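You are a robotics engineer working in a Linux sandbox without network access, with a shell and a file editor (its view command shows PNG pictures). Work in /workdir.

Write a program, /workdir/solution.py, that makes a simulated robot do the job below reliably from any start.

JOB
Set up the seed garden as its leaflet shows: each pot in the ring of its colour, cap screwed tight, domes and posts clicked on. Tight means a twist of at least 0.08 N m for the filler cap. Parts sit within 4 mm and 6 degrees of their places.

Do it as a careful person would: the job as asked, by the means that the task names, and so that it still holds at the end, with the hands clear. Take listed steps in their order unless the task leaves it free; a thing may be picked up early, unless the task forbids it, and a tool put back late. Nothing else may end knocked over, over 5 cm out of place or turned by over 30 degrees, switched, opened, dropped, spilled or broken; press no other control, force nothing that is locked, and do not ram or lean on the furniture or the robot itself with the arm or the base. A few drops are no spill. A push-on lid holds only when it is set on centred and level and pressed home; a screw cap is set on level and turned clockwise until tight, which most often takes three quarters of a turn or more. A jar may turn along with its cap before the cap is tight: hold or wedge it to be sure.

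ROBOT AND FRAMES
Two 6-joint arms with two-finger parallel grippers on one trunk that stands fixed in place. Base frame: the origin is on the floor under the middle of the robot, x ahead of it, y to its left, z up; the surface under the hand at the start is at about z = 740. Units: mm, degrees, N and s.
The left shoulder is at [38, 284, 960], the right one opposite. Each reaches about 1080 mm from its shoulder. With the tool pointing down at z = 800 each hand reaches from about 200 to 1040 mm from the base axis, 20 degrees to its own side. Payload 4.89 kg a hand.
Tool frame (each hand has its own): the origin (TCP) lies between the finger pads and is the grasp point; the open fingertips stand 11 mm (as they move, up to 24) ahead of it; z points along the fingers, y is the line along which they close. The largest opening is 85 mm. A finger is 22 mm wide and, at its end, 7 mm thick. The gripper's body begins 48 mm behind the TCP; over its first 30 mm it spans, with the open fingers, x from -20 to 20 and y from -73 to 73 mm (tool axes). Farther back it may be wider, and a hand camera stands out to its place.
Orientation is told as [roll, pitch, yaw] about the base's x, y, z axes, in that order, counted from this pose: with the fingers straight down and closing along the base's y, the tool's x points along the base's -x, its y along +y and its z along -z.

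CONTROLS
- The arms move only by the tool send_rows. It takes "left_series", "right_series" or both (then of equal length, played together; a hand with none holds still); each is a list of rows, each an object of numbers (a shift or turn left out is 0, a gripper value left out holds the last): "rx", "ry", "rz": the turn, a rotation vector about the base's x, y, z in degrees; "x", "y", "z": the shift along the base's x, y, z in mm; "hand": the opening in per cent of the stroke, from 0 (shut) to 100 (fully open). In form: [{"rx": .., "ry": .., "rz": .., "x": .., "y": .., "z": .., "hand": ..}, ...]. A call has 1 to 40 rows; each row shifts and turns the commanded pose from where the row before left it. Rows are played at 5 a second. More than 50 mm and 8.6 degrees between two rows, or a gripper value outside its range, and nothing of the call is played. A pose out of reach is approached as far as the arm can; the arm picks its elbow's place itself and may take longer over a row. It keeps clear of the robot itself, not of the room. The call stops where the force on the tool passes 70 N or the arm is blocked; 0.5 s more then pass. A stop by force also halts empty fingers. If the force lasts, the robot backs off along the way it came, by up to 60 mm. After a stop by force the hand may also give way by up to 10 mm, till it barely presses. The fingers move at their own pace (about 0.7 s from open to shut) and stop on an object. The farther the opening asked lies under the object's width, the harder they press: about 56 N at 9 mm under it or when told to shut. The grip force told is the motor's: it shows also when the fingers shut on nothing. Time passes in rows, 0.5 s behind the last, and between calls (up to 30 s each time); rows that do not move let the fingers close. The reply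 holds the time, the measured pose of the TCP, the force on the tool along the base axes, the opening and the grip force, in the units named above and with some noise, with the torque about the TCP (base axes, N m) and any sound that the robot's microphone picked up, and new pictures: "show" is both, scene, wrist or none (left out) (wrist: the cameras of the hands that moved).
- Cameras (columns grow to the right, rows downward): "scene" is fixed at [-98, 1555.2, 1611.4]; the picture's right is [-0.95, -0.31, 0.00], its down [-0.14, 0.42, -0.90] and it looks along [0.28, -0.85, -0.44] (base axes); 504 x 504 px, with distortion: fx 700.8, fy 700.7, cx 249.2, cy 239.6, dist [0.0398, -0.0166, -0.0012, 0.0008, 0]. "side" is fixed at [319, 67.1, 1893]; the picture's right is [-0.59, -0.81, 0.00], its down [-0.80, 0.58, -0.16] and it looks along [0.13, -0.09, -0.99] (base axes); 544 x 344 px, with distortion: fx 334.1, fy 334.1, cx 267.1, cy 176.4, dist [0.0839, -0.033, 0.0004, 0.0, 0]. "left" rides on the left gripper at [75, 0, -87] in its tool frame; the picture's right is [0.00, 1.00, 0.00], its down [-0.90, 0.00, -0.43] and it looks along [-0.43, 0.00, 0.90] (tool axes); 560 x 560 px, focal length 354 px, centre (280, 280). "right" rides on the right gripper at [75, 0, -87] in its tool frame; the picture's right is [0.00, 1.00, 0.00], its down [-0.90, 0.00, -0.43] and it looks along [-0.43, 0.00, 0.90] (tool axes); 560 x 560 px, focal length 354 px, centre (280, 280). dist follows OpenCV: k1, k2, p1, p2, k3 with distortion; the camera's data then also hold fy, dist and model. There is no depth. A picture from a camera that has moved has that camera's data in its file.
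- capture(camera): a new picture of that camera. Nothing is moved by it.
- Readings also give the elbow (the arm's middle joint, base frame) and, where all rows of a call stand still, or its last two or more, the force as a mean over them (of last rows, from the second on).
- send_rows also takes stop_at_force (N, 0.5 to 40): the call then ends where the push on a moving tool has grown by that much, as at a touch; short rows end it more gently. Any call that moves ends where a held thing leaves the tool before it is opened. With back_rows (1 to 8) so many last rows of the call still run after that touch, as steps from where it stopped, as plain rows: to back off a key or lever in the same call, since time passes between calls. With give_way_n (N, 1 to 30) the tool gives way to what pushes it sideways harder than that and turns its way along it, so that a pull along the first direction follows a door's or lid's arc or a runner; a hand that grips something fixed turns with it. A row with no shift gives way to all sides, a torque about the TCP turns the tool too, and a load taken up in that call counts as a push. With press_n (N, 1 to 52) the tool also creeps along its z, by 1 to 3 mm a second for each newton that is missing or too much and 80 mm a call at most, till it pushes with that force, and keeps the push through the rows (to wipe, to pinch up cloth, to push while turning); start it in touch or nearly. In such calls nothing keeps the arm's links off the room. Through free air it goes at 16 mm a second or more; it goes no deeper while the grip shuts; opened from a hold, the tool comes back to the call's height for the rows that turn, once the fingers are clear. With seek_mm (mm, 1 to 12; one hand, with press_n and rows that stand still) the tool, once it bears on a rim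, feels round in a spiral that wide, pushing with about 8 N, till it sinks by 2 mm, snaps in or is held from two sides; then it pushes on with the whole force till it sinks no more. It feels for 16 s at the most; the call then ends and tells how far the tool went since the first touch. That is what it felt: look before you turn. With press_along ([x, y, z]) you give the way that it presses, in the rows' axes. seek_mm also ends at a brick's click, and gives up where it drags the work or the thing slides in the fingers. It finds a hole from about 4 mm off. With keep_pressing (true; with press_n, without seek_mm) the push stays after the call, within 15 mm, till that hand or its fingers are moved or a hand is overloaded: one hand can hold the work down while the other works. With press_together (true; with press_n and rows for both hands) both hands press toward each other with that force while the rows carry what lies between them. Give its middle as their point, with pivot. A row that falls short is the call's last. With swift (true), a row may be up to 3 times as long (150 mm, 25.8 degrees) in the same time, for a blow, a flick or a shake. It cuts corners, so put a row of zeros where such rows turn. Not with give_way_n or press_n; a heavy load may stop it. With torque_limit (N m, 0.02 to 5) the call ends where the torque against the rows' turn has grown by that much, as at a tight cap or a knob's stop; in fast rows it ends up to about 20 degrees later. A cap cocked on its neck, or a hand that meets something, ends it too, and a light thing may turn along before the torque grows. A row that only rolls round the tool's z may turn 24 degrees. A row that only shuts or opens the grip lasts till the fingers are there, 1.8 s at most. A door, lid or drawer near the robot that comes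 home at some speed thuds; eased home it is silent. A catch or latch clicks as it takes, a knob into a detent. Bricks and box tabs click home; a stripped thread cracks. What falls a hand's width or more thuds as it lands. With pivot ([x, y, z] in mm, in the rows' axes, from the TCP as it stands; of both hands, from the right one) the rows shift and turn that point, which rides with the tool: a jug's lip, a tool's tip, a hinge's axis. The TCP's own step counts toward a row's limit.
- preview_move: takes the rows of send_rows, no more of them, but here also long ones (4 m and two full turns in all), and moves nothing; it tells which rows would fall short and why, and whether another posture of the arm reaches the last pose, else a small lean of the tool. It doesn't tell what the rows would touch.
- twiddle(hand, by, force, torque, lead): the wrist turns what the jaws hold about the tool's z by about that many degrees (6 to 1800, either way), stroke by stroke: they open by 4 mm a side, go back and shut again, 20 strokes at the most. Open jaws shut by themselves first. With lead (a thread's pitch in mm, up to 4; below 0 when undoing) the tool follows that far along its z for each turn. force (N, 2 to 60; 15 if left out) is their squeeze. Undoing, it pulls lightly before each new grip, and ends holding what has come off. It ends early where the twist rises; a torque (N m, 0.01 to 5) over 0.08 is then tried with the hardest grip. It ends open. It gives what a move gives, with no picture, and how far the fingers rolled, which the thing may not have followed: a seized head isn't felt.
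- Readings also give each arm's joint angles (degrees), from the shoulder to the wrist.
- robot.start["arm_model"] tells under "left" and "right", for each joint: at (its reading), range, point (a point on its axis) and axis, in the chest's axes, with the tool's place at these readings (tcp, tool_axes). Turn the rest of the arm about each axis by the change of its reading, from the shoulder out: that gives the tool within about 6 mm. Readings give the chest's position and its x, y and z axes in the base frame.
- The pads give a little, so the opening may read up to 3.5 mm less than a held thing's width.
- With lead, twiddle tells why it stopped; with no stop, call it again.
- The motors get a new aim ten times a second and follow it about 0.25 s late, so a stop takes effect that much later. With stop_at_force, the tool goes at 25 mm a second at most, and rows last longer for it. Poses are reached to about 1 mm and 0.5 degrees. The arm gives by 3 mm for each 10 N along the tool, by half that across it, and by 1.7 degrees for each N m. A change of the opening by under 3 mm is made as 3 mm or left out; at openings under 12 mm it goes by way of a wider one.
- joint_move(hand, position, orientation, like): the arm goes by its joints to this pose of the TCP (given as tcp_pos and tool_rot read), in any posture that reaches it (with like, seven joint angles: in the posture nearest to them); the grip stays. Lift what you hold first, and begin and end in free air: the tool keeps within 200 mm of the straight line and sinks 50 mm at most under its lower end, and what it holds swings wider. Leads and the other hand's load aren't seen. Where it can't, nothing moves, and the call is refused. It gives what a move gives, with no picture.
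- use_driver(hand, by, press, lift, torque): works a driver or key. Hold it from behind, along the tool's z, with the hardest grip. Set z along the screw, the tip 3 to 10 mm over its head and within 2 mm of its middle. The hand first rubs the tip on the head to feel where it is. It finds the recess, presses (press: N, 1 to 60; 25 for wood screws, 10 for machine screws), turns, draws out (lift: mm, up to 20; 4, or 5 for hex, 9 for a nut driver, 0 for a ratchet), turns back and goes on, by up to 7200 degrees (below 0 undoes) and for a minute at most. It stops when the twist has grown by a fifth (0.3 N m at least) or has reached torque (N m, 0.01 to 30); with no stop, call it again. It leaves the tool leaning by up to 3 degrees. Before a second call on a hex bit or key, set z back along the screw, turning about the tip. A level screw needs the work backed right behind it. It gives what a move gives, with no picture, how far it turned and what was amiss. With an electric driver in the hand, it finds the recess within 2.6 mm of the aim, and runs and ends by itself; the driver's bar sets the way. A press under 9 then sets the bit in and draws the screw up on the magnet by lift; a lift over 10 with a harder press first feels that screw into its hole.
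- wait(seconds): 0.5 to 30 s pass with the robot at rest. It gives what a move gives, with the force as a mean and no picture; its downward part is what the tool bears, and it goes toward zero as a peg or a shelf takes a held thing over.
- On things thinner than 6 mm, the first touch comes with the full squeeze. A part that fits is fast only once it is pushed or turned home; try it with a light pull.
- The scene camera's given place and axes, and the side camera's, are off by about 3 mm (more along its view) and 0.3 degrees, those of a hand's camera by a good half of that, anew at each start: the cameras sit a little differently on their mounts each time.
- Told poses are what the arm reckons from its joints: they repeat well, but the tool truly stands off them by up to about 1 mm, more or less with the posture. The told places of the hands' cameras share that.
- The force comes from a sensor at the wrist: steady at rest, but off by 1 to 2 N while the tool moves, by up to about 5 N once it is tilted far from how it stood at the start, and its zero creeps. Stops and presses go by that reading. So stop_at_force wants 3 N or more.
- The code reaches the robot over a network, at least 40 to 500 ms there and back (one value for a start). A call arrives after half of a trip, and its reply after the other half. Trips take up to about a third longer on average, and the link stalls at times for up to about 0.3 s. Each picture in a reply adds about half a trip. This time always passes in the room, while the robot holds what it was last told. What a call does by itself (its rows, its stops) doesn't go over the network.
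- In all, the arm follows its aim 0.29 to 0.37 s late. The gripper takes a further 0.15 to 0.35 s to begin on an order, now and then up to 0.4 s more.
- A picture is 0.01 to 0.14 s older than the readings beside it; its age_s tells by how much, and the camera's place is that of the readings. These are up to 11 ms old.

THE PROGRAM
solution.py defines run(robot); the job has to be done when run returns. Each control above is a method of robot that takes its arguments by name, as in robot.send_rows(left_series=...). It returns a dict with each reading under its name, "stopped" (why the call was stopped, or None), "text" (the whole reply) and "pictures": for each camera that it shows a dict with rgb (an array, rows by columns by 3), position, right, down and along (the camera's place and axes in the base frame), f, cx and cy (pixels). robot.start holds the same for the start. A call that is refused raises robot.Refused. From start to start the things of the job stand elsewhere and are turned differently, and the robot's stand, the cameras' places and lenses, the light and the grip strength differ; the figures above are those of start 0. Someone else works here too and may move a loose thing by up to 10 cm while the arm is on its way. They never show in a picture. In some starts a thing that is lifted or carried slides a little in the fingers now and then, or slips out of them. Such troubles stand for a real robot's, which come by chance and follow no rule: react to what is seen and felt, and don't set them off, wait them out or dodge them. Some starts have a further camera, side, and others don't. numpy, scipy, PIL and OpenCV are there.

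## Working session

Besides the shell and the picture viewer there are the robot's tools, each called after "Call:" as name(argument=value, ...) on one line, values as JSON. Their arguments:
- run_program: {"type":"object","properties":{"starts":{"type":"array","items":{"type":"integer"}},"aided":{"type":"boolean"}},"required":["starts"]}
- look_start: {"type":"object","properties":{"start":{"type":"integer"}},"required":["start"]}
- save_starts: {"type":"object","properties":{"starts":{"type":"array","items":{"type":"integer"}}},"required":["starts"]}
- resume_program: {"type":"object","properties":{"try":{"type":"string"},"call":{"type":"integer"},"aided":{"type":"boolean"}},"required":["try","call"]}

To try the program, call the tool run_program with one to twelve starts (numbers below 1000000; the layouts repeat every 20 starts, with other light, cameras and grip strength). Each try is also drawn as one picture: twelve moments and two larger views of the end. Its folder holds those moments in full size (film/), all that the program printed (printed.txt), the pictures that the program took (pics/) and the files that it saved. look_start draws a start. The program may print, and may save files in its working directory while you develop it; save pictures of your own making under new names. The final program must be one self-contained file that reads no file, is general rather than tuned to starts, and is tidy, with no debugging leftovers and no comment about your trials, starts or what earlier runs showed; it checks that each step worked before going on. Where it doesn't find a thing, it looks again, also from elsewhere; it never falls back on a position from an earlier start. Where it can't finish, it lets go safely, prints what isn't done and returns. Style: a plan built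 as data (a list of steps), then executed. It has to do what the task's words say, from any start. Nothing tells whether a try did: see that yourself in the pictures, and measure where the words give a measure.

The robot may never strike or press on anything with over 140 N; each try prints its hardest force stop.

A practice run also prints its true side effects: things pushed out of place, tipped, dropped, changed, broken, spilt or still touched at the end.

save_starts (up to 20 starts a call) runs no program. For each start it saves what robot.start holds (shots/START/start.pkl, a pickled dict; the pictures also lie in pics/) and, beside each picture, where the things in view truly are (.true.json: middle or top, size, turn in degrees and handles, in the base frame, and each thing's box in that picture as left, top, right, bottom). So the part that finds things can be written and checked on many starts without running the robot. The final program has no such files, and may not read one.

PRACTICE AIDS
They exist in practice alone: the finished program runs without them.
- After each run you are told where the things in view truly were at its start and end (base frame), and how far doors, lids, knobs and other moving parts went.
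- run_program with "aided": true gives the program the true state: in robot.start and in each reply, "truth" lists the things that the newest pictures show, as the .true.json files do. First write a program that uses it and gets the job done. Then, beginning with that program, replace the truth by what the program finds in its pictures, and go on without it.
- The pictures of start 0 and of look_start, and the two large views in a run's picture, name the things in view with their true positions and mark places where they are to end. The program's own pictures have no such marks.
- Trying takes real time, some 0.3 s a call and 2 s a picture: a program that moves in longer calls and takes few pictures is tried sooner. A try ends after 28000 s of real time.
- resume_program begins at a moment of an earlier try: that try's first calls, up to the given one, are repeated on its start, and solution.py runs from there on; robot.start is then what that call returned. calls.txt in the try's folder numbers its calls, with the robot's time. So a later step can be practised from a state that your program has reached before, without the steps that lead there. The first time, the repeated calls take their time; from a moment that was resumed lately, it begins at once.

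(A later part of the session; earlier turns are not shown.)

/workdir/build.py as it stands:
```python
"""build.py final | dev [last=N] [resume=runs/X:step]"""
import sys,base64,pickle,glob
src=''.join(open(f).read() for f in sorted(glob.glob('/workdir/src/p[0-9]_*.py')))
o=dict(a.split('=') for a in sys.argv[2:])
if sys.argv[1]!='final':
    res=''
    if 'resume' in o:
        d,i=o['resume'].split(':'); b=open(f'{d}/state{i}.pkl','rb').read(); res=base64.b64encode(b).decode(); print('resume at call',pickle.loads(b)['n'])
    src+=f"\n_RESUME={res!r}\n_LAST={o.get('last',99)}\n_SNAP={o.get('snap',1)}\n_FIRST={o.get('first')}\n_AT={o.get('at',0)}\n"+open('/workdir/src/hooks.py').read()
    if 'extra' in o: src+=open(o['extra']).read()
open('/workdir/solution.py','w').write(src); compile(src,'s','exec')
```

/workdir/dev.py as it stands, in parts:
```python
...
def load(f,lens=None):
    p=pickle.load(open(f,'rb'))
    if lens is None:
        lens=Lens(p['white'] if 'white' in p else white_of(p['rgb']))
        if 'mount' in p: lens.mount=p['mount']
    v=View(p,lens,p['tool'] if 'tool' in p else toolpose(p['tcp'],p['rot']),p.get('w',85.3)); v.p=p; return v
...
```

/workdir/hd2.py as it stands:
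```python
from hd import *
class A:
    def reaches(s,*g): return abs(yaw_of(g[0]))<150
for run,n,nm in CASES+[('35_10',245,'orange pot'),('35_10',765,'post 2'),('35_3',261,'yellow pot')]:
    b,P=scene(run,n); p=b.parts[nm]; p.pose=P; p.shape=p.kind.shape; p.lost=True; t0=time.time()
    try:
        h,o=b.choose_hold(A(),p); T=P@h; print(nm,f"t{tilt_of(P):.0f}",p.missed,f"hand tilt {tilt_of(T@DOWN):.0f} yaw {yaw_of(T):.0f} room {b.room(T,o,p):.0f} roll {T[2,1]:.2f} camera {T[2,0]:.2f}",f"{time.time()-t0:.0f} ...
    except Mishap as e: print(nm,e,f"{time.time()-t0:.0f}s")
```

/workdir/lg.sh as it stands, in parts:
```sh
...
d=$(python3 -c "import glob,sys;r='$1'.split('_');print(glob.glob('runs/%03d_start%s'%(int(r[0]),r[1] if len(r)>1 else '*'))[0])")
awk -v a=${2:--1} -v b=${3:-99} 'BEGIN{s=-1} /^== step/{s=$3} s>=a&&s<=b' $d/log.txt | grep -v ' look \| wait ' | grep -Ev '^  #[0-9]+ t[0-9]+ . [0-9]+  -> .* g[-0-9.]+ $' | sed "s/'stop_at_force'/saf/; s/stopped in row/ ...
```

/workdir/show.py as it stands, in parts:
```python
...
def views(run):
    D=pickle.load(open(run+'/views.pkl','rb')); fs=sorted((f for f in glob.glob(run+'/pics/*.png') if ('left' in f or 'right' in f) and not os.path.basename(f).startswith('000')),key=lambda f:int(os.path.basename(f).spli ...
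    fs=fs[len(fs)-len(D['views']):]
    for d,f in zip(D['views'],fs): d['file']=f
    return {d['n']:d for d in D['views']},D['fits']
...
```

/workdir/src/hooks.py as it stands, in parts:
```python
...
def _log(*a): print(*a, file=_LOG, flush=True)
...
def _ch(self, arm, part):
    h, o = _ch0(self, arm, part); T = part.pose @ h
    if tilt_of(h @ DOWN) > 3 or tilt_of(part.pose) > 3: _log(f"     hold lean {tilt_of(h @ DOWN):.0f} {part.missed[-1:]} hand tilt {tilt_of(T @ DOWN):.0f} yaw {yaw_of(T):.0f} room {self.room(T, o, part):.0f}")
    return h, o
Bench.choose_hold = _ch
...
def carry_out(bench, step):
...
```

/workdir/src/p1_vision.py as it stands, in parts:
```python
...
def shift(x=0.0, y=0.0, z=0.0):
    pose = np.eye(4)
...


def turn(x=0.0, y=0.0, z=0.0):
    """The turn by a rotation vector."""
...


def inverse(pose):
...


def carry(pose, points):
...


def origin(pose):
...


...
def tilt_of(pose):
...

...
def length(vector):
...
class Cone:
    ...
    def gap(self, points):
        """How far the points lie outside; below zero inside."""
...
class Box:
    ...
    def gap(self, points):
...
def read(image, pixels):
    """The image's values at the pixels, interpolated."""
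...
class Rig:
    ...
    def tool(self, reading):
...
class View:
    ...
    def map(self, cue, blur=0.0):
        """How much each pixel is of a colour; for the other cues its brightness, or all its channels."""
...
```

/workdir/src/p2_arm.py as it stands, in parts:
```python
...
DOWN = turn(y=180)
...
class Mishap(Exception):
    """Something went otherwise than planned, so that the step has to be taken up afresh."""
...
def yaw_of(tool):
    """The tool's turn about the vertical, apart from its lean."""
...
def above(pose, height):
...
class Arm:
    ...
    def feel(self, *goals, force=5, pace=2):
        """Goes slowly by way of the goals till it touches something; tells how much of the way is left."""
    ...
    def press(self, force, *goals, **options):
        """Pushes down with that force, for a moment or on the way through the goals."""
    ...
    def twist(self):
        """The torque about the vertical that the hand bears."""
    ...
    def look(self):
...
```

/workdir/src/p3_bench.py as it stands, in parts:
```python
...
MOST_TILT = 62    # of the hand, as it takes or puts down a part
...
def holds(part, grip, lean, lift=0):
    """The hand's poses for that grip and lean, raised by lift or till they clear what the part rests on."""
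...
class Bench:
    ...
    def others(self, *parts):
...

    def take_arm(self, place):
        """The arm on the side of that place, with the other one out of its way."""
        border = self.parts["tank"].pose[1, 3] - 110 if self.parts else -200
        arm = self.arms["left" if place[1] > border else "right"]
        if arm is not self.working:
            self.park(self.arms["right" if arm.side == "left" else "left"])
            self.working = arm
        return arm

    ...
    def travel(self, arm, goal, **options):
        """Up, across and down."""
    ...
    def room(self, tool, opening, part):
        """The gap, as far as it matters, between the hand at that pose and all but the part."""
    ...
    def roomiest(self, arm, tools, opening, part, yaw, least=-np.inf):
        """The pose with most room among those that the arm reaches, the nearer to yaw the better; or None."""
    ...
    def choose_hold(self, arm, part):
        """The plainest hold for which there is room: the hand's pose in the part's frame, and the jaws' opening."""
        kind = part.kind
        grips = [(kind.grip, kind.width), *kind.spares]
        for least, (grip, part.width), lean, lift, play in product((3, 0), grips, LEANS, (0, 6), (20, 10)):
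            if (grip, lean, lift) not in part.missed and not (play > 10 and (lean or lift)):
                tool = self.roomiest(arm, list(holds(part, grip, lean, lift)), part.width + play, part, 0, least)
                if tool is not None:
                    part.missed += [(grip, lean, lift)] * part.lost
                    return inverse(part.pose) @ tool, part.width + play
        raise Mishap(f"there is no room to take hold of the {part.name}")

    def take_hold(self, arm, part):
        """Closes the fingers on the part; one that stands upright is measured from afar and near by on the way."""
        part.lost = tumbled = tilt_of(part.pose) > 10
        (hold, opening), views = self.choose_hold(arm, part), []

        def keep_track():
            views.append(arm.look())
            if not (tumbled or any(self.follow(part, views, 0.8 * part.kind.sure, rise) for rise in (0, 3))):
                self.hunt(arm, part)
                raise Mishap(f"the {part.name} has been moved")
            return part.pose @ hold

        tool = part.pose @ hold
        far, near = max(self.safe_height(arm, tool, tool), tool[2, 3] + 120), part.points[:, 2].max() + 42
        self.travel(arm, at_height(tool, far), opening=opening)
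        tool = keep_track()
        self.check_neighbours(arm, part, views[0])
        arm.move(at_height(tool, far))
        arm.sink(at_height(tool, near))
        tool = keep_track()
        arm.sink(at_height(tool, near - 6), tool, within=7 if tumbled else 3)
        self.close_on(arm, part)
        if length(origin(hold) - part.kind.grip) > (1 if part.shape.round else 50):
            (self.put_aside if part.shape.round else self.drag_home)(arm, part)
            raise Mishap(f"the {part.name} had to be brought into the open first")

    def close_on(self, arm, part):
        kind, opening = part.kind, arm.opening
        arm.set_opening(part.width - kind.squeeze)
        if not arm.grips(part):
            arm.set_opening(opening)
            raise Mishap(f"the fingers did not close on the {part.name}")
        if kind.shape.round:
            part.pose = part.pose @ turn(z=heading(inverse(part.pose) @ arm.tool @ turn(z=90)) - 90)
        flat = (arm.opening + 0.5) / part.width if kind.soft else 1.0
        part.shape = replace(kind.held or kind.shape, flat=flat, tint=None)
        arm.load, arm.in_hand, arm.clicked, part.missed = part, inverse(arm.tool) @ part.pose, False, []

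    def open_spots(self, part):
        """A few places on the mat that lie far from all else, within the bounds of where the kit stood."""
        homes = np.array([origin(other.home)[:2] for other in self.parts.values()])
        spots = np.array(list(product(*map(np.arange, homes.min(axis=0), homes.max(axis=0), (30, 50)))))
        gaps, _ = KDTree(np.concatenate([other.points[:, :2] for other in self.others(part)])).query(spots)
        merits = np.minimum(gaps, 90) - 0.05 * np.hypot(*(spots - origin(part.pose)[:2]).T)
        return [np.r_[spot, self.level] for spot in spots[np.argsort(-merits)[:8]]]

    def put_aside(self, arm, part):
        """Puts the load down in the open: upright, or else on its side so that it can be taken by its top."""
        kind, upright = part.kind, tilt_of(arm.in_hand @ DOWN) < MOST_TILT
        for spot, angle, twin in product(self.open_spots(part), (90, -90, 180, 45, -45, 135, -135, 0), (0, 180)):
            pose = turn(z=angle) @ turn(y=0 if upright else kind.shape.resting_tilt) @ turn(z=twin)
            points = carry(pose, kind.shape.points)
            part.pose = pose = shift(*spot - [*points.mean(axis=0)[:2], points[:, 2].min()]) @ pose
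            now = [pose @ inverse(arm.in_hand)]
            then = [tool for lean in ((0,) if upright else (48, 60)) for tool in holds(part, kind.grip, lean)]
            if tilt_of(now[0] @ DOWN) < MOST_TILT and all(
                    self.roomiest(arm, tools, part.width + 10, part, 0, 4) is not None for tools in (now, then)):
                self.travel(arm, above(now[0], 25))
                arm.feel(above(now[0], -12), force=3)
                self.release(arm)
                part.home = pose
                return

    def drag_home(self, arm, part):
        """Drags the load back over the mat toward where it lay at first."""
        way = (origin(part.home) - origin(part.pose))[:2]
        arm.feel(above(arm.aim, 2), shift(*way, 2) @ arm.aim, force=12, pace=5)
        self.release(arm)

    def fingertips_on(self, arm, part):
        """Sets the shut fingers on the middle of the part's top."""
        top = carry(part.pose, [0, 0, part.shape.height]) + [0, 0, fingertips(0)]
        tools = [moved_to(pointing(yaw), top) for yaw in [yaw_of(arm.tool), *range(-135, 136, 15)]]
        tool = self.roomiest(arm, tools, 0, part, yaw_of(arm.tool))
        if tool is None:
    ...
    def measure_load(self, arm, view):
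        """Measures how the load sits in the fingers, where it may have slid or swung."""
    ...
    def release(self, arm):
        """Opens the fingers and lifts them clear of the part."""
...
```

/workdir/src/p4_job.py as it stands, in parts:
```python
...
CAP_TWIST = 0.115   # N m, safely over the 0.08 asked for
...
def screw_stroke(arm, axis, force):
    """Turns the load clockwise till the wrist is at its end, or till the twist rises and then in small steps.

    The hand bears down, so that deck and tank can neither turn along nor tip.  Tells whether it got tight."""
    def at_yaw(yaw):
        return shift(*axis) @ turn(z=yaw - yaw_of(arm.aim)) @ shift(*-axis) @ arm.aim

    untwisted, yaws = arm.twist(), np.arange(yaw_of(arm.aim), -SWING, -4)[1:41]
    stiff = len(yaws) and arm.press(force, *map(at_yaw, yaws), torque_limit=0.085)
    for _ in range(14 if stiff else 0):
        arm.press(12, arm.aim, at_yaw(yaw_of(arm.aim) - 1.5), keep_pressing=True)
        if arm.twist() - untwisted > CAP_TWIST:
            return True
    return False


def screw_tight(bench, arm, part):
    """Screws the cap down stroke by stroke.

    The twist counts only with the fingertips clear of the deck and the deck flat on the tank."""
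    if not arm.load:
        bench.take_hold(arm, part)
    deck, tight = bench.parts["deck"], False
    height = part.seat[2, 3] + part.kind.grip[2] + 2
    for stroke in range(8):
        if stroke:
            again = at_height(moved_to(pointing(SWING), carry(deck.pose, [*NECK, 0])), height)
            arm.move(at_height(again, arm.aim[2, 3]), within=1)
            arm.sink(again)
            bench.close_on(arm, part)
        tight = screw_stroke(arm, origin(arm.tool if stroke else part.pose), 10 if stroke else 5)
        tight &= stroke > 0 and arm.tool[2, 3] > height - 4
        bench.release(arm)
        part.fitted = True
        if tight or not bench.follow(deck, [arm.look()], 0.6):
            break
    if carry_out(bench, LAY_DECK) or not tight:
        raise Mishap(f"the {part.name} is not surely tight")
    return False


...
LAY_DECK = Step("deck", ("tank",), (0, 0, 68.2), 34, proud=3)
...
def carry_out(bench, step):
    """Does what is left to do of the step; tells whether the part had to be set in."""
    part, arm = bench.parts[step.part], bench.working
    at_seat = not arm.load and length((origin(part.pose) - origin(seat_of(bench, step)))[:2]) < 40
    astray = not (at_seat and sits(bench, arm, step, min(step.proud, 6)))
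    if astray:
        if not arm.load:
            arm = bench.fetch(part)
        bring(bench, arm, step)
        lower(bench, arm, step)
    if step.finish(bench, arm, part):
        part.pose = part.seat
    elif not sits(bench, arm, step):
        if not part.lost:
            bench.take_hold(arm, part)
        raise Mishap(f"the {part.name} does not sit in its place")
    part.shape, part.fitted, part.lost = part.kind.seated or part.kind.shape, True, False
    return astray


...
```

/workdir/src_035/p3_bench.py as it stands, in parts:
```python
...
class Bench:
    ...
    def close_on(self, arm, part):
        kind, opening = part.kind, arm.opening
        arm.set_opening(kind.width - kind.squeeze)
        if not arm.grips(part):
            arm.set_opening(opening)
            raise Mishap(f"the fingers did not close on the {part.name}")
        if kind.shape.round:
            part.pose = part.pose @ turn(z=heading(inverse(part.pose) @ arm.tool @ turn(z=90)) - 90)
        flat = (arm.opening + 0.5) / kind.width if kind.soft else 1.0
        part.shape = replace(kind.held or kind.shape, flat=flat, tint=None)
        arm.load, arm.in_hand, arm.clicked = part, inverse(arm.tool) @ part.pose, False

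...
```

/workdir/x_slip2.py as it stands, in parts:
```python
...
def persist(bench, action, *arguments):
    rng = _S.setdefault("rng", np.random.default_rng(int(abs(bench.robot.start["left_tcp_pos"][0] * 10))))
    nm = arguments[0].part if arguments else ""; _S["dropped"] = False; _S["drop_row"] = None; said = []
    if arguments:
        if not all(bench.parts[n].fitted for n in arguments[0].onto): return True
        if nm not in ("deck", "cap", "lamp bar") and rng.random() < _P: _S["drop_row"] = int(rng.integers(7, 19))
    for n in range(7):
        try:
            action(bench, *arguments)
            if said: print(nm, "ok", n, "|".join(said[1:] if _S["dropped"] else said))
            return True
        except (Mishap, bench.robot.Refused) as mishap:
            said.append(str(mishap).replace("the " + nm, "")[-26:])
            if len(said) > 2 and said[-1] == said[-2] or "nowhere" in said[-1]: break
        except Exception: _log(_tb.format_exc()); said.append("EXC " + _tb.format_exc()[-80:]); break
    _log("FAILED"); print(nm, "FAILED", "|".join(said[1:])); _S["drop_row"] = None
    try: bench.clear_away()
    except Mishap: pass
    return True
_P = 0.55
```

```bash
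cd /workdir && awk '/yellow pot \[303/,/FAILED/' runs/036_start3/log.txt | grep -v " wait " | sed "s/'stop_at_force'/saf/; s/stopped in row/row/" | cut -c1-210 | head -110
```

```text
     locate yellow pot [303, 306, 309] 7s 0.83 [592 -25 767] l79 az-48 TRUE[-0 1 -0] tilt80; 0.35 [594 -24 774] l102 az-54; 0.33 [592 -27 780] l123 az-41
  MISHAP the yellow pot has been moved
== step 4 yellow pot -> deck  (call 309, real 1301s)
  #310 t611 l 20  -> [399.8 519.3 1080.0] [-0.1 -0.1 0.2] F[-0.1 0.2 -0.7] T[0.110 0.010 0.010] w85.2 g0.0 
     hold lean 78 [((0, 0, 66.5), 78, 0)] hand tilt 27 yaw -53 room 6
  #312 t616 r 15 [51.4] -> [612.9 -40.1 902.3] [-26.6 -0.1 -53.0] F[-0.8 -0.3 -0.1] T[0.130 -0.100 -0.040] w50.8 g0.0 
  #313 look right
  #314 t619 r 3  -> [612.9 -40.1 902.4] [-26.6 -0.1 -53.0] F[-0.8 -0.8 -0.1] T[0.090 -0.100 -0.020] w50.8 g0.1 
  #315 t623 r 15 {saf: 6} -> [613.1 -40.3 834.4] [-26.7 -0.1 -53.0] F[-0.9 0.0 0.3] T[0.000 -0.140 0.030] w50.8 g0.1 
  #316 look right
  #317 t627 r 14 {saf: 6} -> [613.7 -40.2 782.9] [-26.7 -0.1 -53.0] F[-1.3 -0.9 0.6] T[0.130 -0.210 0.000] w50.8 g0.0 
  #318 t629 r 3 [36.4] -> [613.7 -40.2 783.1] [-26.7 -0.1 -53.0] F[-1.2 -0.7 0.9] T[0.070 -0.170 0.010] w41.5 g21.6 
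     preview right hand would fall short: row 3, 4, 5 (row 3: joint 3 at its end (1 is at the shoulder); short by 38.0 mm a
     preview right hand would fall short: row 3, 4 (row 3: joint 3 at its end (1 is at the shoulder); short by 86.0 mm and 
     preview right hand would fall short: row 6, 7 (row 6: joint 3 at its end (1 is at the shoulder); short by 45.0 mm and 
     preview right hand would fall short: row 3, 4 (row 3: joint 3 at its end (1 is at the shoulder); short by 160.0 mm and
     preview right hand would fall short: row 3, 4 (row 3: joint 3 at its end (1 is at the shoulder); short by 112.0 mm and
     preview right hand would fall short: row 6, 7 (row 6: joint 3 at its end (1 is at the shoulder); short by 76.0 mm and 
     preview right hand would fall short: row 3, 4 (row 3: joint 3 at its end (1 is at the shoulder); short by 76.0 mm and 
     preview right hand would fall short: row 3, 4 (row 3: joint 3 at its end (1 is at the shoulder); short by 143.0 mm and
     preview right hand would fall short: row 3, 4, 5 (row 3: joint 3 at its end (1 is at the shoulder); short by 98.0 mm a
     preview right hand would fall short: row 3, 4 (row 3: joint 3 at its end (1 is at the shoulder); short by 154.0 mm and
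     preview right hand would fall short: row 6, 7 (row 6: joint 3 at its end (1 is at the shoulder); short by 85.0 mm and 
     preview right hand would fall short: row 2, 3, 4 (row 2: joint 3 at its end (1 is at the shoulder); short by 54.0 mm a
     preview right hand would fall short: row 2, 3, 4 (row 2: joint 3 at its end (1 is at the shoulder); short by 16.0 mm a
     preview right hand would fall short: row 5, 6, 7 (row 5: joint 3 at its end (1 is at the shoulder); short by 44.0 mm a
     preview right hand would fall short: row 3, 4 (row 3: joint 3 at its end (1 is at the shoulder); short by 145.0 mm and
     preview right hand would fall short: row 2, 3, 4 (row 2: joint 3 at its end (1 is at the shoulder); short by 39.0 mm a
     preview right hand would fall short: row 3, 4, 5 (row 3: joint 3 at its end (1 is at the shoulder); short by 78.0 mm a
     preview right hand would fall short: row 3, 4 (row 3: joint 3 at its end (1 is at the shoulder); short by 133.0 mm and
     preview right hand would fall short: row 6, 7 (row 6: joint 3 at its end (1 is at the shoulder); short by 73.0 mm and 
     preview right hand would fall short: row 2, 3, 4 (row 2: joint 3 at its end (1 is at the shoulder); short by 34.0 mm a
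     preview right hand would fall short: row 3, 4 (row 3: joint 3 at its end (1 is at the shoulder); short by 156.0 mm and
     preview right hand would fall short: row 5, 6, 7 (row 5: joint 3 at its end (1 is at the shoulder); short by 28.0 mm a
     preview right hand would fall short: row 3, 4 (row 3: joint 3 at its end (1 is at the shoulder); short by 122.0 mm and
     preview right hand would fall short: row 2, 3, 4 (row 2: joint 3 at its end (1 is at the shoulder); short by 18.0 mm a
     preview right hand would fall short: row 3, 4, 5 (row 3: joint 3 at its end (1 is at the shoulder); short by 55.0 mm a
     preview right hand would fall short: row 3, 4 (row 3: joint 3 at its end (1 is at the shoulder); short by 108.0 mm and
     preview right hand would fall short: row 6, 7 (row 6: joint 3 at its end (1 is at the shoulder); short by 62.0 mm and 
     preview right hand would fall short: row 2, 3, 4 (row 2: joint 3 at its end (1 is at the shoulder); short by 12.0 mm a
     preview right hand would fall short: row 3, 4 (row 3: joint 3 at its end (1 is at the shoulder); short by 135.0 mm and
     preview right hand would fall short: row 5, 6, 7 (row 5: joint 3 at its end (1 is at the shoulder); short by 12.0 mm a
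     preview right hand would fall short: row 3, 4 (row 3: joint 3 at its end (1 is at the shoulder); short by 96.0 mm and 
     preview right hand would fall short: row 3, 4 (row 3: joint 3 at its end (1 is at the shoulder); short by 166.0 mm and
     preview right hand would fall short: row 4, 5 (row 4: joint 3 at its end (1 is at the shoulder); short by 122.0 mm and
     preview right hand would fall short: row 3, 4 (row 3: joint 3 at its end (1 is at the shoulder); short by 40.0 mm and 
     preview right hand would fall short: row 6, 7 (row 6: the arm would meet the other arm; short by 54.0 mm and 23.0 degr
     preview right hand would fall short: row 3, 4 (row 3: joint 3 at its end (1 is at the shoulder); short by 122.0 mm and
     preview right hand would fall short: row 3, 4 (row 3: joint 3 at its end (1 is at the shoulder); short by 64.0 mm and 
     preview right hand would fall short: row 6, 7 (row 6: the arm would meet the other arm; short by 92.0 mm and 32.0 degr
     preview right hand would fall short: row 3, 4 (row 3: joint 6 at its end (1 is at the shoulder); short by 86.0 mm and 
     preview right hand would fall short: row 3, 4 (row 3: joint 3 at its end (1 is at the shoulder); short by 99.0 mm and 
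     preview right hand would fall short: row 3, 4, 5 (row 3: joint 3 at its end (1 is at the shoulder); short by 8.0 mm an
     preview right hand would fall short: row 3, 4 (row 3: joint 3 at its end (1 is at the shoulder); short by 62.0 mm and 
     preview right hand would fall short: row 6, 7 (row 6: the arm would meet the other arm; short by 47.0 mm and 21.0 degr
     preview right hand would fall short: row 3, 4 (row 3: joint 3 at its end (1 is at the shoulder); short by 144.0 mm and
     preview right hand would fall short: row 3, 4 (row 3: joint 3 at its end (1 is at the shoulder); short by 86.0 mm and 
     preview right hand would fall short: row 6, 7 (row 6: the arm would meet the other arm; short by 84.0 mm and 29.0 degr
     preview right hand would fall short: row 3, 4 (row 3: joint 6 at its end (1 is at the shoulder); short by 77.0 mm and 
     preview right hand would fall short: row 3, 4 (row 3: joint 3 at its end (1 is at the shoulder); short by 121.0 mm and
     preview right hand would fall short: row 4, 5 (row 4: the arm would meet the other arm; short by 106.0 mm and 27.0 deg
     preview right hand would fall short: row 3, 4 (row 3: the arm would meet the other arm; short by 43.0 mm and 4.0 degre
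     preview right hand would fall short: row 6, 7 (row 6: the arm would meet the other arm; short by 54.0 mm and 23.0 degr
     preview right hand would fall short: row 3, 4 (row 3: joint 3 at its end (1 is at the shoulder); short by 101.0 mm and
     preview right hand would fall short: row 3, 4 (row 3: joint 3 at its end (1 is at the shoulder); short by 42.0 mm and 
     preview right hand would fall short: row 6, 7 (row 6: the arm would meet the other arm; short by 93.0 mm and 31.0 degr
     preview right hand would fall short: row 3, 4 (row 3: joint 6 at its end (1 is at the shoulder); short by 92.0 mm and 
     preview right hand would fall short: row 3, 4 (row 3: joint 3 at its end (1 is at the shoulder); short by 76.0 mm and 
     preview right hand would fall short: row 4, 5 (row 4: the arm would meet the other arm; short by 123.0 mm and 31.0 deg
     preview right hand would fall short: row 3, 4 (row 3: the arm would meet the other arm; short by 45.0 mm and 4.0 degre
     preview right hand would fall short: row 6, 7 (row 6: the arm would meet the other arm; short by 37.0 mm and 15.0 degr
     preview right hand would fall short: row 3, 4 (row 3: the arm would meet the other arm; short by 99.0 mm and 18.0 degr
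     preview right hand would fall short: row 3, 4 (row 3: the arm would meet the other arm; short by 55.0 mm and 3.0 degre
     preview right hand would fall short: row 6, 7 (row 6: the arm would meet the other arm; short by 78.0 mm and 26.0 degr
     preview right hand would fall short: row 3, 4 (row 3: joint 6 at its end (1 is at the shoulder); short by 102.0 mm and
     preview right hand would fall short: row 3, 4 (row 3: the arm would meet the other arm; short by 74.0 mm and 8.0 degre
  MISHAP the yellow pot had to be brought into the open first
== step 4 yellow pot -> deck  (call 382, real 1407s)
  #385 t651 r 16  -> [542.8 112.7 932.0] [0.1 0.0 -3.2] F[-0.4 0.2 0.2] T[-0.020 -0.030 0.000] w41.5 g21.8 
  #386 look right
     follow deck [386] 0.48 [525.7 147.4 818.8] h-92.4 l0.0 d[1.3 -0.5 0.0]  TRUE[-1 -0 4] tilt3
  #388 t654 r 5  -> [561.0 148.3 1000.9] [0.0 5.2 -0.2] F[-0.8 0.2 0.3] T[0.000 -0.110 -0.010] w41.5 g21.2 
  #389 look right
     search deck #389 z819 4.8s 0.78 [526 147 821]; 0.28 [599 200 819]
  MISHAP the deck is not where it was
== step 4 yellow pot -> deck  (call 389, real 1428s)
  #392 t662 r 5  -> [545.2 113.7 931.5] [0.0 -0.2 -2.4] F[-0.2 -0.1 0.2] T[-0.010 -0.020 0.000] w41.5 g20.7 
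  #393 look right
     follow deck [393] 0.50 [525.6 147.4 818.8] h-92.5 l0.0 d[0.1 0.1 0.0]  TRUE[-1 -0 4] tilt3
     load yellow pot [393] 0.54 [489.7 116.5 907.5] h-2.5 l77.6 d[1.6 0.3 0.2] in hand [55.6 0.5 23.9] [0.0 77.7 -0.0] TRUE[1 -0 -2] tilt75
  #395 t666 r 12  -> [492.8 115.8 929.6] [0.5 -77.7 -3.0] F[2.6 -0.2 3.6] T[0.020 0.500 -0.020] w41.5 g21.2 
  #396 t668 r 5 {saf: 6} -> [492.8 116.0 910.8] [0.4 -77.6 -2.9] F[2.7 -0.4 3.3] T[0.020 0.590 0.080] w41.5 g21.4 
  #397 look right
     load yellow pot [397] 0.49 [503.7 115.9 851.4] h-2.5 l0.1 d[0.1 -0.2 -0.5] in hand [55.8 0.3 23.5] [0.0 77.7 -0.0] TRUE[3 0 1] tilt3
  #399 t670 r 3  -> [492.9 115.8 893.0] [0.4 -77.6 -2.9] F[2.7 -0.4 3.0] T[0.030 0.520 0.050] w41.5 g21.1 
  #400 t675 r 28 {saf: 5} -> [490.8 115.8 882.7] [3.3 -77.9 -5.8] F[2.9 -0.2 2.8] T[0.030 0.530 0.030] w41.5 g20.6 the right forearm leant on something, up to 81 N | hardest press of base, trunk or arm so far: 
  #401 t677 r 7 {'press_n': 10, 'press_along': [0, 0, -1], 'give_way_n': 2} -> [490.8 115.6 875.5] [3.3 -78.0 -5.8] F[2.9 -0.1 2.8] T[0.010 0.480 -0.020] w41.5 g21.1 hardest press of base, trunk or arm so far: 
  #402 t681 r 22 {saf: 5} -> [488.8 115.8 883.9] [6.3 -78.3 -8.7] F[3.0 -0.3 2.8] T[0.040 0.520 0.030] w41.5 g21.9 the right forearm leant on something, up to 80 N | hardest press of base, trunk or arm so far: 
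  #403 t682 r 3  -> [488.5 115.7 892.9] [6.1 -78.3 -8.6] F[2.9 -0.5 2.7] T[0.020 0.450 0.090] w41.5 g21.4 hardest press of base, trunk or arm so far: 80 N | stops so far: 2
  #404 t684 r 3  -> [492.7 115.8 892.7] [0.8 -77.5 -3.3] F[2.4 -0.3 2.4] T[0.030 0.480 0.060] w41.5 g21.0 hardest press of base, trunk or arm so far: 80 N | stops so far: 2
  #405 t689 r 28 {saf: 5} -> [490.9 115.6 881.8] [3.6 -77.9 -6.2] F[3.4 -0.1 2.2] T[0.010 0.440 0.010] w41.5 g21.3 the right forearm leant on something, up to 81 N | hardest press of base, trunk or arm so far: 
  #406 t691 r 7 {'press_n': 10, 'press_along': [0, 0, -1], 'give_way_n': 2} -> [490.7 115.7 874.0] [3.7 -77.9 -6.3] F[2.8 -0.2 2.7] T[0.040 0.510 0.110] w41.5 g21.2 hardest press of base, trunk or arm so far: 8
  #407 t694 r 21 {saf: 5} -> [488.7 116.0 883.1] [6.6 -78.2 -9.2] F[2.5 -0.2 2.5] T[0.010 0.480 0.020] w41.5 g21.4 the right forearm leant on something, up to 81 N | hardest press of base, trunk or arm so far: 
  #408 t696 r 3  -> [488.6 115.8 892.5] [6.6 -78.2 -9.1] F[2.5 0.2 2.3] T[0.010 0.460 -0.060] w41.5 g20.9 hardest press of base, trunk or arm so far: 80 N | stops so far: 4
  #409 t697 r 3  -> [493.6 114.2 892.9] [1.2 -77.7 -3.5] F[2.6 -0.4 2.7] T[0.040 0.530 0.110] w41.5 g21.3 hardest press of base, trunk or arm so far: 80 N | stops so far: 4
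  #410 t702 r 28 {saf: 5} -> [491.3 114.1 882.4] [4.1 -78.0 -6.3] F[2.5 0.3 2.6] T[0.010 0.490 -0.040] w41.5 g21.5 the right forearm leant on something, up to 80 N | hardest press of base, trunk or arm so far: 
  #411 t704 r 7 {'press_n': 10, 'press_along': [0, 0, -1], 'give_way_n': 2} -> [491.3 114.1 874.1] [3.9 -78.0 -6.2] F[2.5 -0.1 2.6] T[0.010 0.480 0.040] w41.5 g21.0 hardest press of base, trunk or arm so far: 8
  #412 t708 r 21 {saf: 5} -> [488.7 114.0 883.6] [7.0 -78.3 -9.3] F[2.6 0.1 2.6] T[0.010 0.480 0.000] w41.5 g21.1 the right forearm leant on something, up to 81 N | hardest press of base, trunk or arm so far: 8
  #413 t709 r 3  -> [488.6 113.9 892.8] [6.9 -78.3 -9.2] F[2.6 -0.4 2.3] T[0.010 0.460 0.040] w41.5 g20.9 hardest press of base, trunk or arm so far: 80 N | stops so far: 6
  #414 t711 r 3  -> [494.3 116.7 892.8] [0.7 -77.6 -3.1] F[2.4 0.1 2.6] T[0.000 0.470 0.000] w41.5 g21.3 hardest press of base, trunk or arm so far: 80 N | stops so far: 6
```

```bash
cd /workdir && awk '/float \[119/,/== step 1/' runs/036_start12/log.txt | grep -v " wait " | sed "s/'stop_at_force'/saf/; s/stopped in row/row/" | cut -c1-190 | awk '/preview/{n++; if(n>6) next} {print}' | head -50; python3 - <<'E'
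import pickle,json,glob
D=pickle.load(open('/workdir/runs/036_start3/views.pkl','rb'))
for v in D['views']:
    if 270<v['n']<390 and v['truth']:
        print(v['n'],[(t['centre'],t['tilt']) for t in v['truth'] if 'deck' in t['name']],end='; ')
print()
for s in range(20):
    T={}
    for f in glob.glob(f'/workdir/shots/{s}/pics/*.true.json'):
        J=json.load(open(f)); J=J if isinstance(J,list) else J.get('things',J)
        for t in J: T.setdefault(t['name'],t.get('centre') or t.get('middle'))
    print(s,T.get('garden tank'),T.get('grow deck'),end=' | ')
E
```

```text
     locate float [119, 122, 125] 8s 0.76 [779 295 760] l98 az45 TRUE[-0 -1 -0] tilt98; 0.44 [780 297 763] l114 az40; 0.30 [775 279 786] l37 az17
     hold lean 48 [((0, 0, 72), 48, 0)] hand tilt 50 yaw 45 room 9
  #127 t353 l 20 [20.0] -> [800.6 315.9 946.9] [-2.8 50.0 43.4] F[-1.0 1.2 -1.8] T[-0.290 0.050 0.180] w20.4 g0.0 
  #128 look left
  #129 t355 l 3  -> [800.1 315.7 947.1] [-3.2 49.6 43.1] F[-0.9 1.9 -2.1] T[-0.320 0.040 0.200] w20.4 g0.1 
  #130 t361 l 27 {saf: 6} -> [799.9 315.4 820.2] [-3.2 49.6 43.0] F[-1.5 1.5 -1.1] T[-0.240 -0.090 0.260] w20.4 g0.2 
  #131 look left
  #132 t364 l 12 {saf: 6} -> [800.1 315.4 775.5] [-3.2 49.6 43.1] F[-1.0 1.2 -0.2] T[-0.220 -0.050 0.200] w20.4 g0.1 
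  #133 t366 l 3 [0.0] -> [799.9 315.8 775.4] [-3.1 49.7 43.1] F[-1.3 2.5 1.2] T[-0.280 0.100 0.150] w9.7 g53.5 
     preview left hand would fall short: row 1, 2, 3 (row 1: joint 3 at its end (1 is at the shoulder); short by 19.0 mm an
     preview left hand would fall short: row 1, 2, 3 (row 1: joint 3 at its end (1 is at the shoulder); short by 19.0 mm an
  #142 t371 l 31  -> [798.7 314.9 971.1] [-3.2 49.7 43.1] F[-0.9 1.6 -1.9] T[-0.300 0.020 0.210] w9.7 g53.8 left hand out of reach, approached as far as the arm can: row 8 (row 8: joint 3 at
  #143 t375 l 16  -> [731.6 43.3 909.3] [0.3 -48.3 -0.7] F[0.2 0.1 0.7] T[0.030 0.090 0.000] w9.7 g53.4 
  #144 t379 l 15 {saf: 6} -> [731.8 43.6 841.0] [-0.4 -48.3 -0.2] F[-0.1 0.2 1.1] T[-0.010 0.150 -0.020] w9.7 g53.4 
  #145 t381 l 20 {saf: 3} -> [732.1 43.5 829.0] [-0.4 -48.4 -0.2] F[-0.3 0.2 0.8] T[-0.010 -0.030 -0.030] w9.7 g53.4 row 9 (left hand): TOUCH
  #146 t383 l 3 [20.0] -> [732.1 43.5 829.1] [-0.4 -48.4 -0.1] F[-0.6 0.2 0.4] T[-0.010 0.010 -0.030] w20.4 g0.0 
  #147 t385 l 5  -> [731.5 43.6 877.2] [-0.4 -48.4 -0.1] F[-0.5 -0.2 -0.6] T[0.030 -0.050 -0.010] w20.4 g0.0 
  MISHAP the float had to be brought into the open first
FAILED
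  #148 t390 l 20  -> [399.9 519.5 1078.7] [-0.1 -0.5 0.0] F[-0.7 0.2 -0.6] T[0.080 -0.020 0.010] w20.4 g0.0 
  #149 t391 r 3  -> [399.8 -520.0 1078.5] [-0.2 0.3 0.1] F[0.3 -0.5 0.2] T[0.100 0.020 0.010] w85.3 g0.1 
== step 1 deck -> tank  (call 149, real 693s)
272 [([525.0, 148.0, 833.0], 0)]; 275 [([525.0, 148.0, 833.0], 0)]; 281 [([525.0, 148.0, 833.0], 0)]; 284 [([525.0, 148.0, 833.0], 0)]; 288 [([525.0, 148.0, 833.0], 0)]; 291 [([525.0, 148.0, 833.0], 0)]; 294 [([525.0, 148.0, 833.0], 0)]; 297 [([525.0, 148.0, 833.0], 0)]; 300 [([525.0, 148.0, 833.0], 0)]; 303 [([525.0, 148.0, 833.0], 0)]; 306 [([525.0, 148.0, 833.0], 0)]; 309 [([525.0, 148.0, 833.0], 0)]; 313 [([525.0, 148.0, 833.0], 0)]; 316 [([525.0, 148.0, 833.0], 0)]; 386 [([525.0, 147.0, 837.0], 3)]; 389 [([525.0, 147.0, 837.0], 3)]; 
0 [525.0, 91.0, 787.0] [466.0, 436.0, 765.0] | 1 [485.0, 52.0, 787.0] [435.0, 399.0, 765.0] | 2 [486.0, 29.0, 787.0] [429.0, 374.0, 765.0] | 3 [520.0, 144.0, 787.0] [444.0, 486.0, 765.0] | 4 [514.0, 44.0, 787.0] [450.0, 388.0, 765.0] | 5 [499.0, 81.0, 787.0] [450.0, 428.0, 765.0] | 6 [481.0, 58.0, 787.0] [406.0, 400.0, 765.0] | 7 [507.0, 47.0, 787.0] [447.0, 392.0, 765.0] | 8 [502.0, 54.0, 787.0] [458.0, 401.0, 765.0] | 9 [534.0, 143.0, 787.0] [478.0, 489.0, 765.0] | 10 [490.0, 93.0, 787.0] [422.0, 436.0, 765.0] | 11 [504.0, 79.0, 787.0] [444.0, 424.0, 765.0] | 12 [726.0, 69.0, 787.0] [676.0, 415.0, 765.0] | 13 [516.0, 2.0, 787.0] [452.0, 347.0, 765.0] | 14 [533.0, 29.0, 787.0] [469.0, 373.0, 765.0] | 15 [511.0, 42.0, 787.0] [426.0, 382.0, 765.0] | 16 [471.0, 50.0, 787.0] [419.0, 396.0, 765.0] | 17 [488.0, 20.0, 787.0] [438.0, 366.0, 765.0] | 18 [526.0, 137.0, 787.0] [464.0, 482.0, 765.0] | 19 [480.0, 127.0, 787.0] [428.0, 473.0, 765.0] | 
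```

```bash
cd /workdir && cp -r src src_036 && cat > /tmp/e.py <<'E'
import sys; sys.path.insert(0,'/workdir'); from ed import sub
sub('p3','''    def take_arm(self, place):
        """The arm on the side of that place, with the other one out of its way."""
        border = self.parts["tank"].pose[1, 3] - 110 if self.parts else -200
        arm = self.arms["left" if place[1] > border else "right"]
''','''    def arm_for(self, place):
        border = self.parts["tank"].pose[1, 3] - 110 if self.parts else -200
        return self.arms["left" if place[1] > border else "right"]

    def take_arm(self, place):
        """The arm on the side of that place, with the other one out of its way."""
        arm = self.arm_for(place)
''')
sub('p3','''        """The plainest hold for which there is room: the hand's pose in the part's frame, and the jaws' opening."""
''','''        """The plainest hold for which there is room.

        Gives the hand's pose in the part's frame, the jaws' opening, and whether the part can be set in so."""
''')
sub('p3','''                    return inverse(part.pose) @ tool, part.width + play
''','''                    plain = grip == kind.grip and not (kind.shape.round and (lean or lift))
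                    return inverse(part.pose) @ tool, part.width + play, plain
''')
sub('p3','(hold, opening), views = self.choose_hold(arm, part), []','(hold, opening, plain), views = self.choose_hold(arm, part), []')
sub('p3','''        if length(origin(hold) - part.kind.grip) > (1 if part.shape.round else 50):
            (self.put_aside if part.shape.round else self.drag_home)(arm, part)
            raise Mishap(f"the {part.name} had to be brought into the open first")
''','''        if not plain:
            (self.put_aside if part.shape.round else self.drag_home)(arm, part)
        part.missed = []
        if not plain:
            raise Mishap(f"the {part.name} had to be brought into the open first")
''')
sub('p3','arm.load, arm.in_hand, arm.clicked, part.missed = part, inverse(arm.tool) @ part.pose, False, []','arm.load, arm.in_hand, arm.clicked = part, inverse(arm.tool) @ part.pose, False')
s=open('/workdir/src/p3_bench.py').read()
a=s.index('    def open_spots'); b=s.index('    def drag_home')
s=s[:a]+'''    def open_spots(self, part):
        """Yields places on the mat that lie far from all else, within the bounds of where the kit stood."""
        tank = self.parts["tank"].pose
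        homes = carry(inverse(tank), [origin(other.home) for other in self.parts.values()])[:, :2]
        spots = np.array(list(product(*map(np.arange, homes.min(axis=0), homes.max(axis=0) + 1, (20, 20)), [0])))
        spots = carry(tank, spots[Box((-140, 140), (-60, 60), (-1, 1)).gap(spots) > 0])
        gaps, _ = KDTree(np.concatenate([other.points[:, :2] for other in self.others(part)])).query(spots[:, :2])
        merits = np.minimum(gaps, 90) - 0.03 * np.linalg.norm(spots - origin(part.pose), axis=1)
        for _ in range(8):
            best = spots[merits.argmax()]
            merits[np.linalg.norm(spots - best, axis=1) < 70] = -np.inf
            yield best

    def put_aside(self, arm, part):
        """Puts the load down in the open: upright, or else on its side so that it can be taken by its top."""
        kind, upright = part.kind, tilt_of(arm.in_hand @ DOWN) < MOST_TILT
        for spot, angle, twin in product(self.open_spots(part), (90, -90, 180, 45, -45, 135, -135, 0), (0, 180)):
            pose = turn(z=angle) @ turn(y=0 if upright else kind.shape.resting_tilt) @ turn(z=twin)
            points = carry(pose, kind.shape.points)
            part.pose = pose = shift(*spot - [*points.mean(axis=0)[:2], points[:, 2].min()]) @ pose
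            now = pose @ inverse(arm.in_hand)
            then = [tool for lean in ((0,) if upright else (48, 60)) for tool in holds(part, kind.grip, lean)]
            if tilt_of(now @ DOWN) < MOST_TILT and all(
                    self.roomiest(taker, tools, part.width + 10, part, 0, 4) is not None
                    for taker, tools in ((arm, [now]), (self.arm_for(spot), then))):
                self.travel(arm, above(now, 25))
                self.measure_load(arm, arm.look())
                arm.feel(above(pose @ inverse(arm.in_hand), -12), force=3)
                self.release(arm)
                part.home = pose
                return
        part.pose = arm.tool @ arm.in_hand
        self.release(arm)
        raise Mishap(f"there is no open place for the {part.name}")

'''+s[b:]
open('/workdir/src/p3_bench.py','w').write(s)

sub('p4','''    stiff = len(yaws) and arm.press(force, *map(at_yaw, yaws), torque_limit=0.085)
    for _ in range(14 if stiff else 0):
        arm.press(12, arm.aim, at_yaw(yaw_of(arm.aim) - 1.5), keep_pressing=True)
        if arm.twist() - untwisted > CAP_TWIST:
            return True
    return False
''','''    if not (len(yaws) and arm.press(force, *map(at_yaw, yaws), torque_limit=0.085)):
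        return False
    for _ in range(14):
        arm.press(12, arm.aim, at_yaw(yaw_of(arm.aim) - 1.5), keep_pressing=True)
        tight = arm.twist() - untwisted > CAP_TWIST
        if tight:
            break
    arm.press(3)   # ends the push, which would drive the opening fingers down on the deck
    return tight
''')
sub('p4','arm.tool[2, 3] > height - 4','arm.tool[2, 3] > height - 3.2')
sub('p4','''    """Does what is left to do of the step; tells whether the part had to be set in."""
''','''    """Does what is left to do of the step; tells whether the part had to be set in."""
    if "deck" in step.onto and not bench.parts["deck"].fitted:
        carry_out(bench, LAY_DECK)
''')
E
python3 /tmp/e.py && sed -i 's/h, o = _ch0(self, arm, part); T = part.pose @ h/h, o, pl = _ch0(self, arm, part); T = part.pose @ h/; s/^    return h, o$/    return h, o, pl/' src/hooks.py && sed -i 's/h,o=b.choose_hold/h,o,_=b.choose_hold/; s/np.round(b.open_spots(p)\[:3\])\[:,:2\]/np.round(list(b.open_spots(p)))[:,:2].astype(int)/' hd2.py && python3 build.py dev snap=0 extra=x_slip2.py && cat hd.py | head -40 && timeout 550 python3 hd2.py
```

```text
from show import *
for f in ('p2_arm','p3_bench'): exec(open(f'src/{f}.py').read())
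def scene(run,n):
    V,F=views(runof(run)); d=V[n]; f=[f for f in F if n in f[0]][-1]; b=Bench.__new__(Bench); b.parts={}; b.racks=[]; b.level=750.5
    for sn,P,nm in d['parts']:
        if not nm: b.racks.append(Thing(SH[sn],P)); continue
        p=Part(nm,KIT.get(nm) or Kind(LUG,.4),P); p.shape=SH[sn]; b.parts[nm]=p
    return b,f[2]
CASES=[('35_3',340,'green pot'),('35_3',433,'sponge 1'),('35_3',533,'dome 1'),('35_3',582,'dome 2'),('35_4',57,'float'),('35_4',475,'sponge 3'),('35_4',673,'dome 3'),('35_4',722,'dome 4'),('35_10',627,'dome 2')]
if __name__=='__main__':
  for run,n,nm in CASES:
    b,P=scene(run,n); p=b.parts[nm]; p.pose=P; p.shape=p.kind.shape; out=f"{nm} t{tilt_of(P):.0f}:"
    for lean,play in HOLDS[1:]:
        T=list(holds(p,p.kind.grip,lean))
        if T:
            R=[b.room(t,p.kind.width+play,p) for t in T]; k=np.argsort(R)[::-1][:2]; out+=f" {lean}[{len(T)}]"+','.join(f"r{R[i]:.0f}y{yaw_of(T[i]):.0f}t{tilt_of(T[i]@DOWN):.0f}" for i in k)
    print(out)
green pot t77 [((0, 0, 66.5), 90, 0)] hand tilt 24 yaw -86 room 2 roll 0.33 camera 0.23 1s [[557, 353], [336, 363], [434, -33], [574, -27], [430, 47], [438, 327], [427, 126], [423, 206]]
sponge 1 t133 [((0, 0, 30), 90, 0)] hand tilt 45 yaw -81 room 5 roll -0.20 camera 0.68 0s [[637, 356], [642, 236], [646, 156], [649, 76], [557, 353], [663, -223], [336, 363], [434, -33]]
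dome 1 t179 [((0, 0, 26.5), 130, 0)] hand tilt 49 yaw 32 room 14 roll -0.00 camera -0.75 0s [[639, 356], [645, 236], [648, 157], [652, 77], [666, -223], [559, 353], [437, -33], [386, -236]]
dome 2 there is no room to take hold of the dome 2 0s
float t110 [((0, 0, 50), 102, 0)] hand tilt 9 yaw -2 room 14 roll 0.03 camera 0.15 0s [[558, 249], [439, 228], [419, 148], [421, -132], [420, 68], [420, -12], [561, -131], [378, 287]]
sponge 3 t74 [((0, 0, 73), 24, 6)] hand tilt 50 yaw 29 room 3 roll -0.02 camera 0.76 0s [[572, 271], [332, 267], [418, -72], [417, 8], [416, 88], [433, 229], [559, -129], [460, -131]]
dome 3 t114 [((0, 0, 26.5), 90, 6)] hand tilt 25 yaw -83 room 3 roll 0.09 camera -0.41 0s [[578, 272], [490, -330], [570, -329], [426, -132], [358, 267], [369, -313], [546, -129], [419, 208]]
dome 4 t135 [((0, 0, 26.5), 90, 6)] hand tilt 45 yaw -90 room 5 roll 0.00 camera 0.70 0s [[578, 272], [426, -132], [358, 267], [546, -129], [419, 208], [424, -52], [423, 28], [421, 108]]
dome 2 there is no room to take hold of the dome 2 0s
orange pot t80 [((0, 0, 66.5), 36, 0)] hand tilt 45 yaw 1 room 6 roll -0.19 camera -0.68 0s [[539, 300], [318, 319], [401, -81], [419, 279], [521, -80], [400, -1], [400, 79], [399, 159]]
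post 2 t90 [((0, 0, 110), 48, 0)] hand tilt 43 yaw 11 room 1 roll -0.06 camera -0.67 1s [[525, -281], [445, -282], [402, 258], [524, -81], [402, 178], [403, 98], [404, -62], [522, 259]]
yellow pot t66 [((0, 0, 66.5), 90, 0)] hand tilt 24 yaw 89 room 7 roll -0.06 camera 0.40 0s [[556, 353], [336, 363], [434, -33], [574, -27], [430, 46], [437, 327], [426, 126], [423, 206]]
```

```bash
cd /workdir && python3 - <<'E'
s=open('x_slip2.py').read()
s=s.replace('if len(said) > 2 and said[-1] == said[-2] or "nowhere" in said[-1]: break','if len(said) > 3 and said[-1] == said[-2] == said[-3] or "nowhere" in said[-1]: break')
s=s.replace('int(rng.integers(7, 19))','int(rng.integers(10, 18))').replace('_P = 0.55','_P = 0.3').replace('int(abs(bench.robot.start["left_tcp_pos"][0] * 10))','7 + int(abs(bench.robot.start["left_tcp_pos"][0] * 10))')
s=s.replace('''        if not all(bench.parts[n].fitted for n in arguments[0].onto): return True''','''        if _S.get("over") or not all(bench.parts[n].fitted for n in arguments[0].onto): return True''')
s=s.replace('''_log("FAILED"); print''','''_S["over"] = nm in ("float", "deck", "cap"); _log("FAILED"); print''')
open('x_slip2.py','w').write(s)
E
python3 build.py dev snap=0 extra=x_slip2.py
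```

```text
(no output)
```

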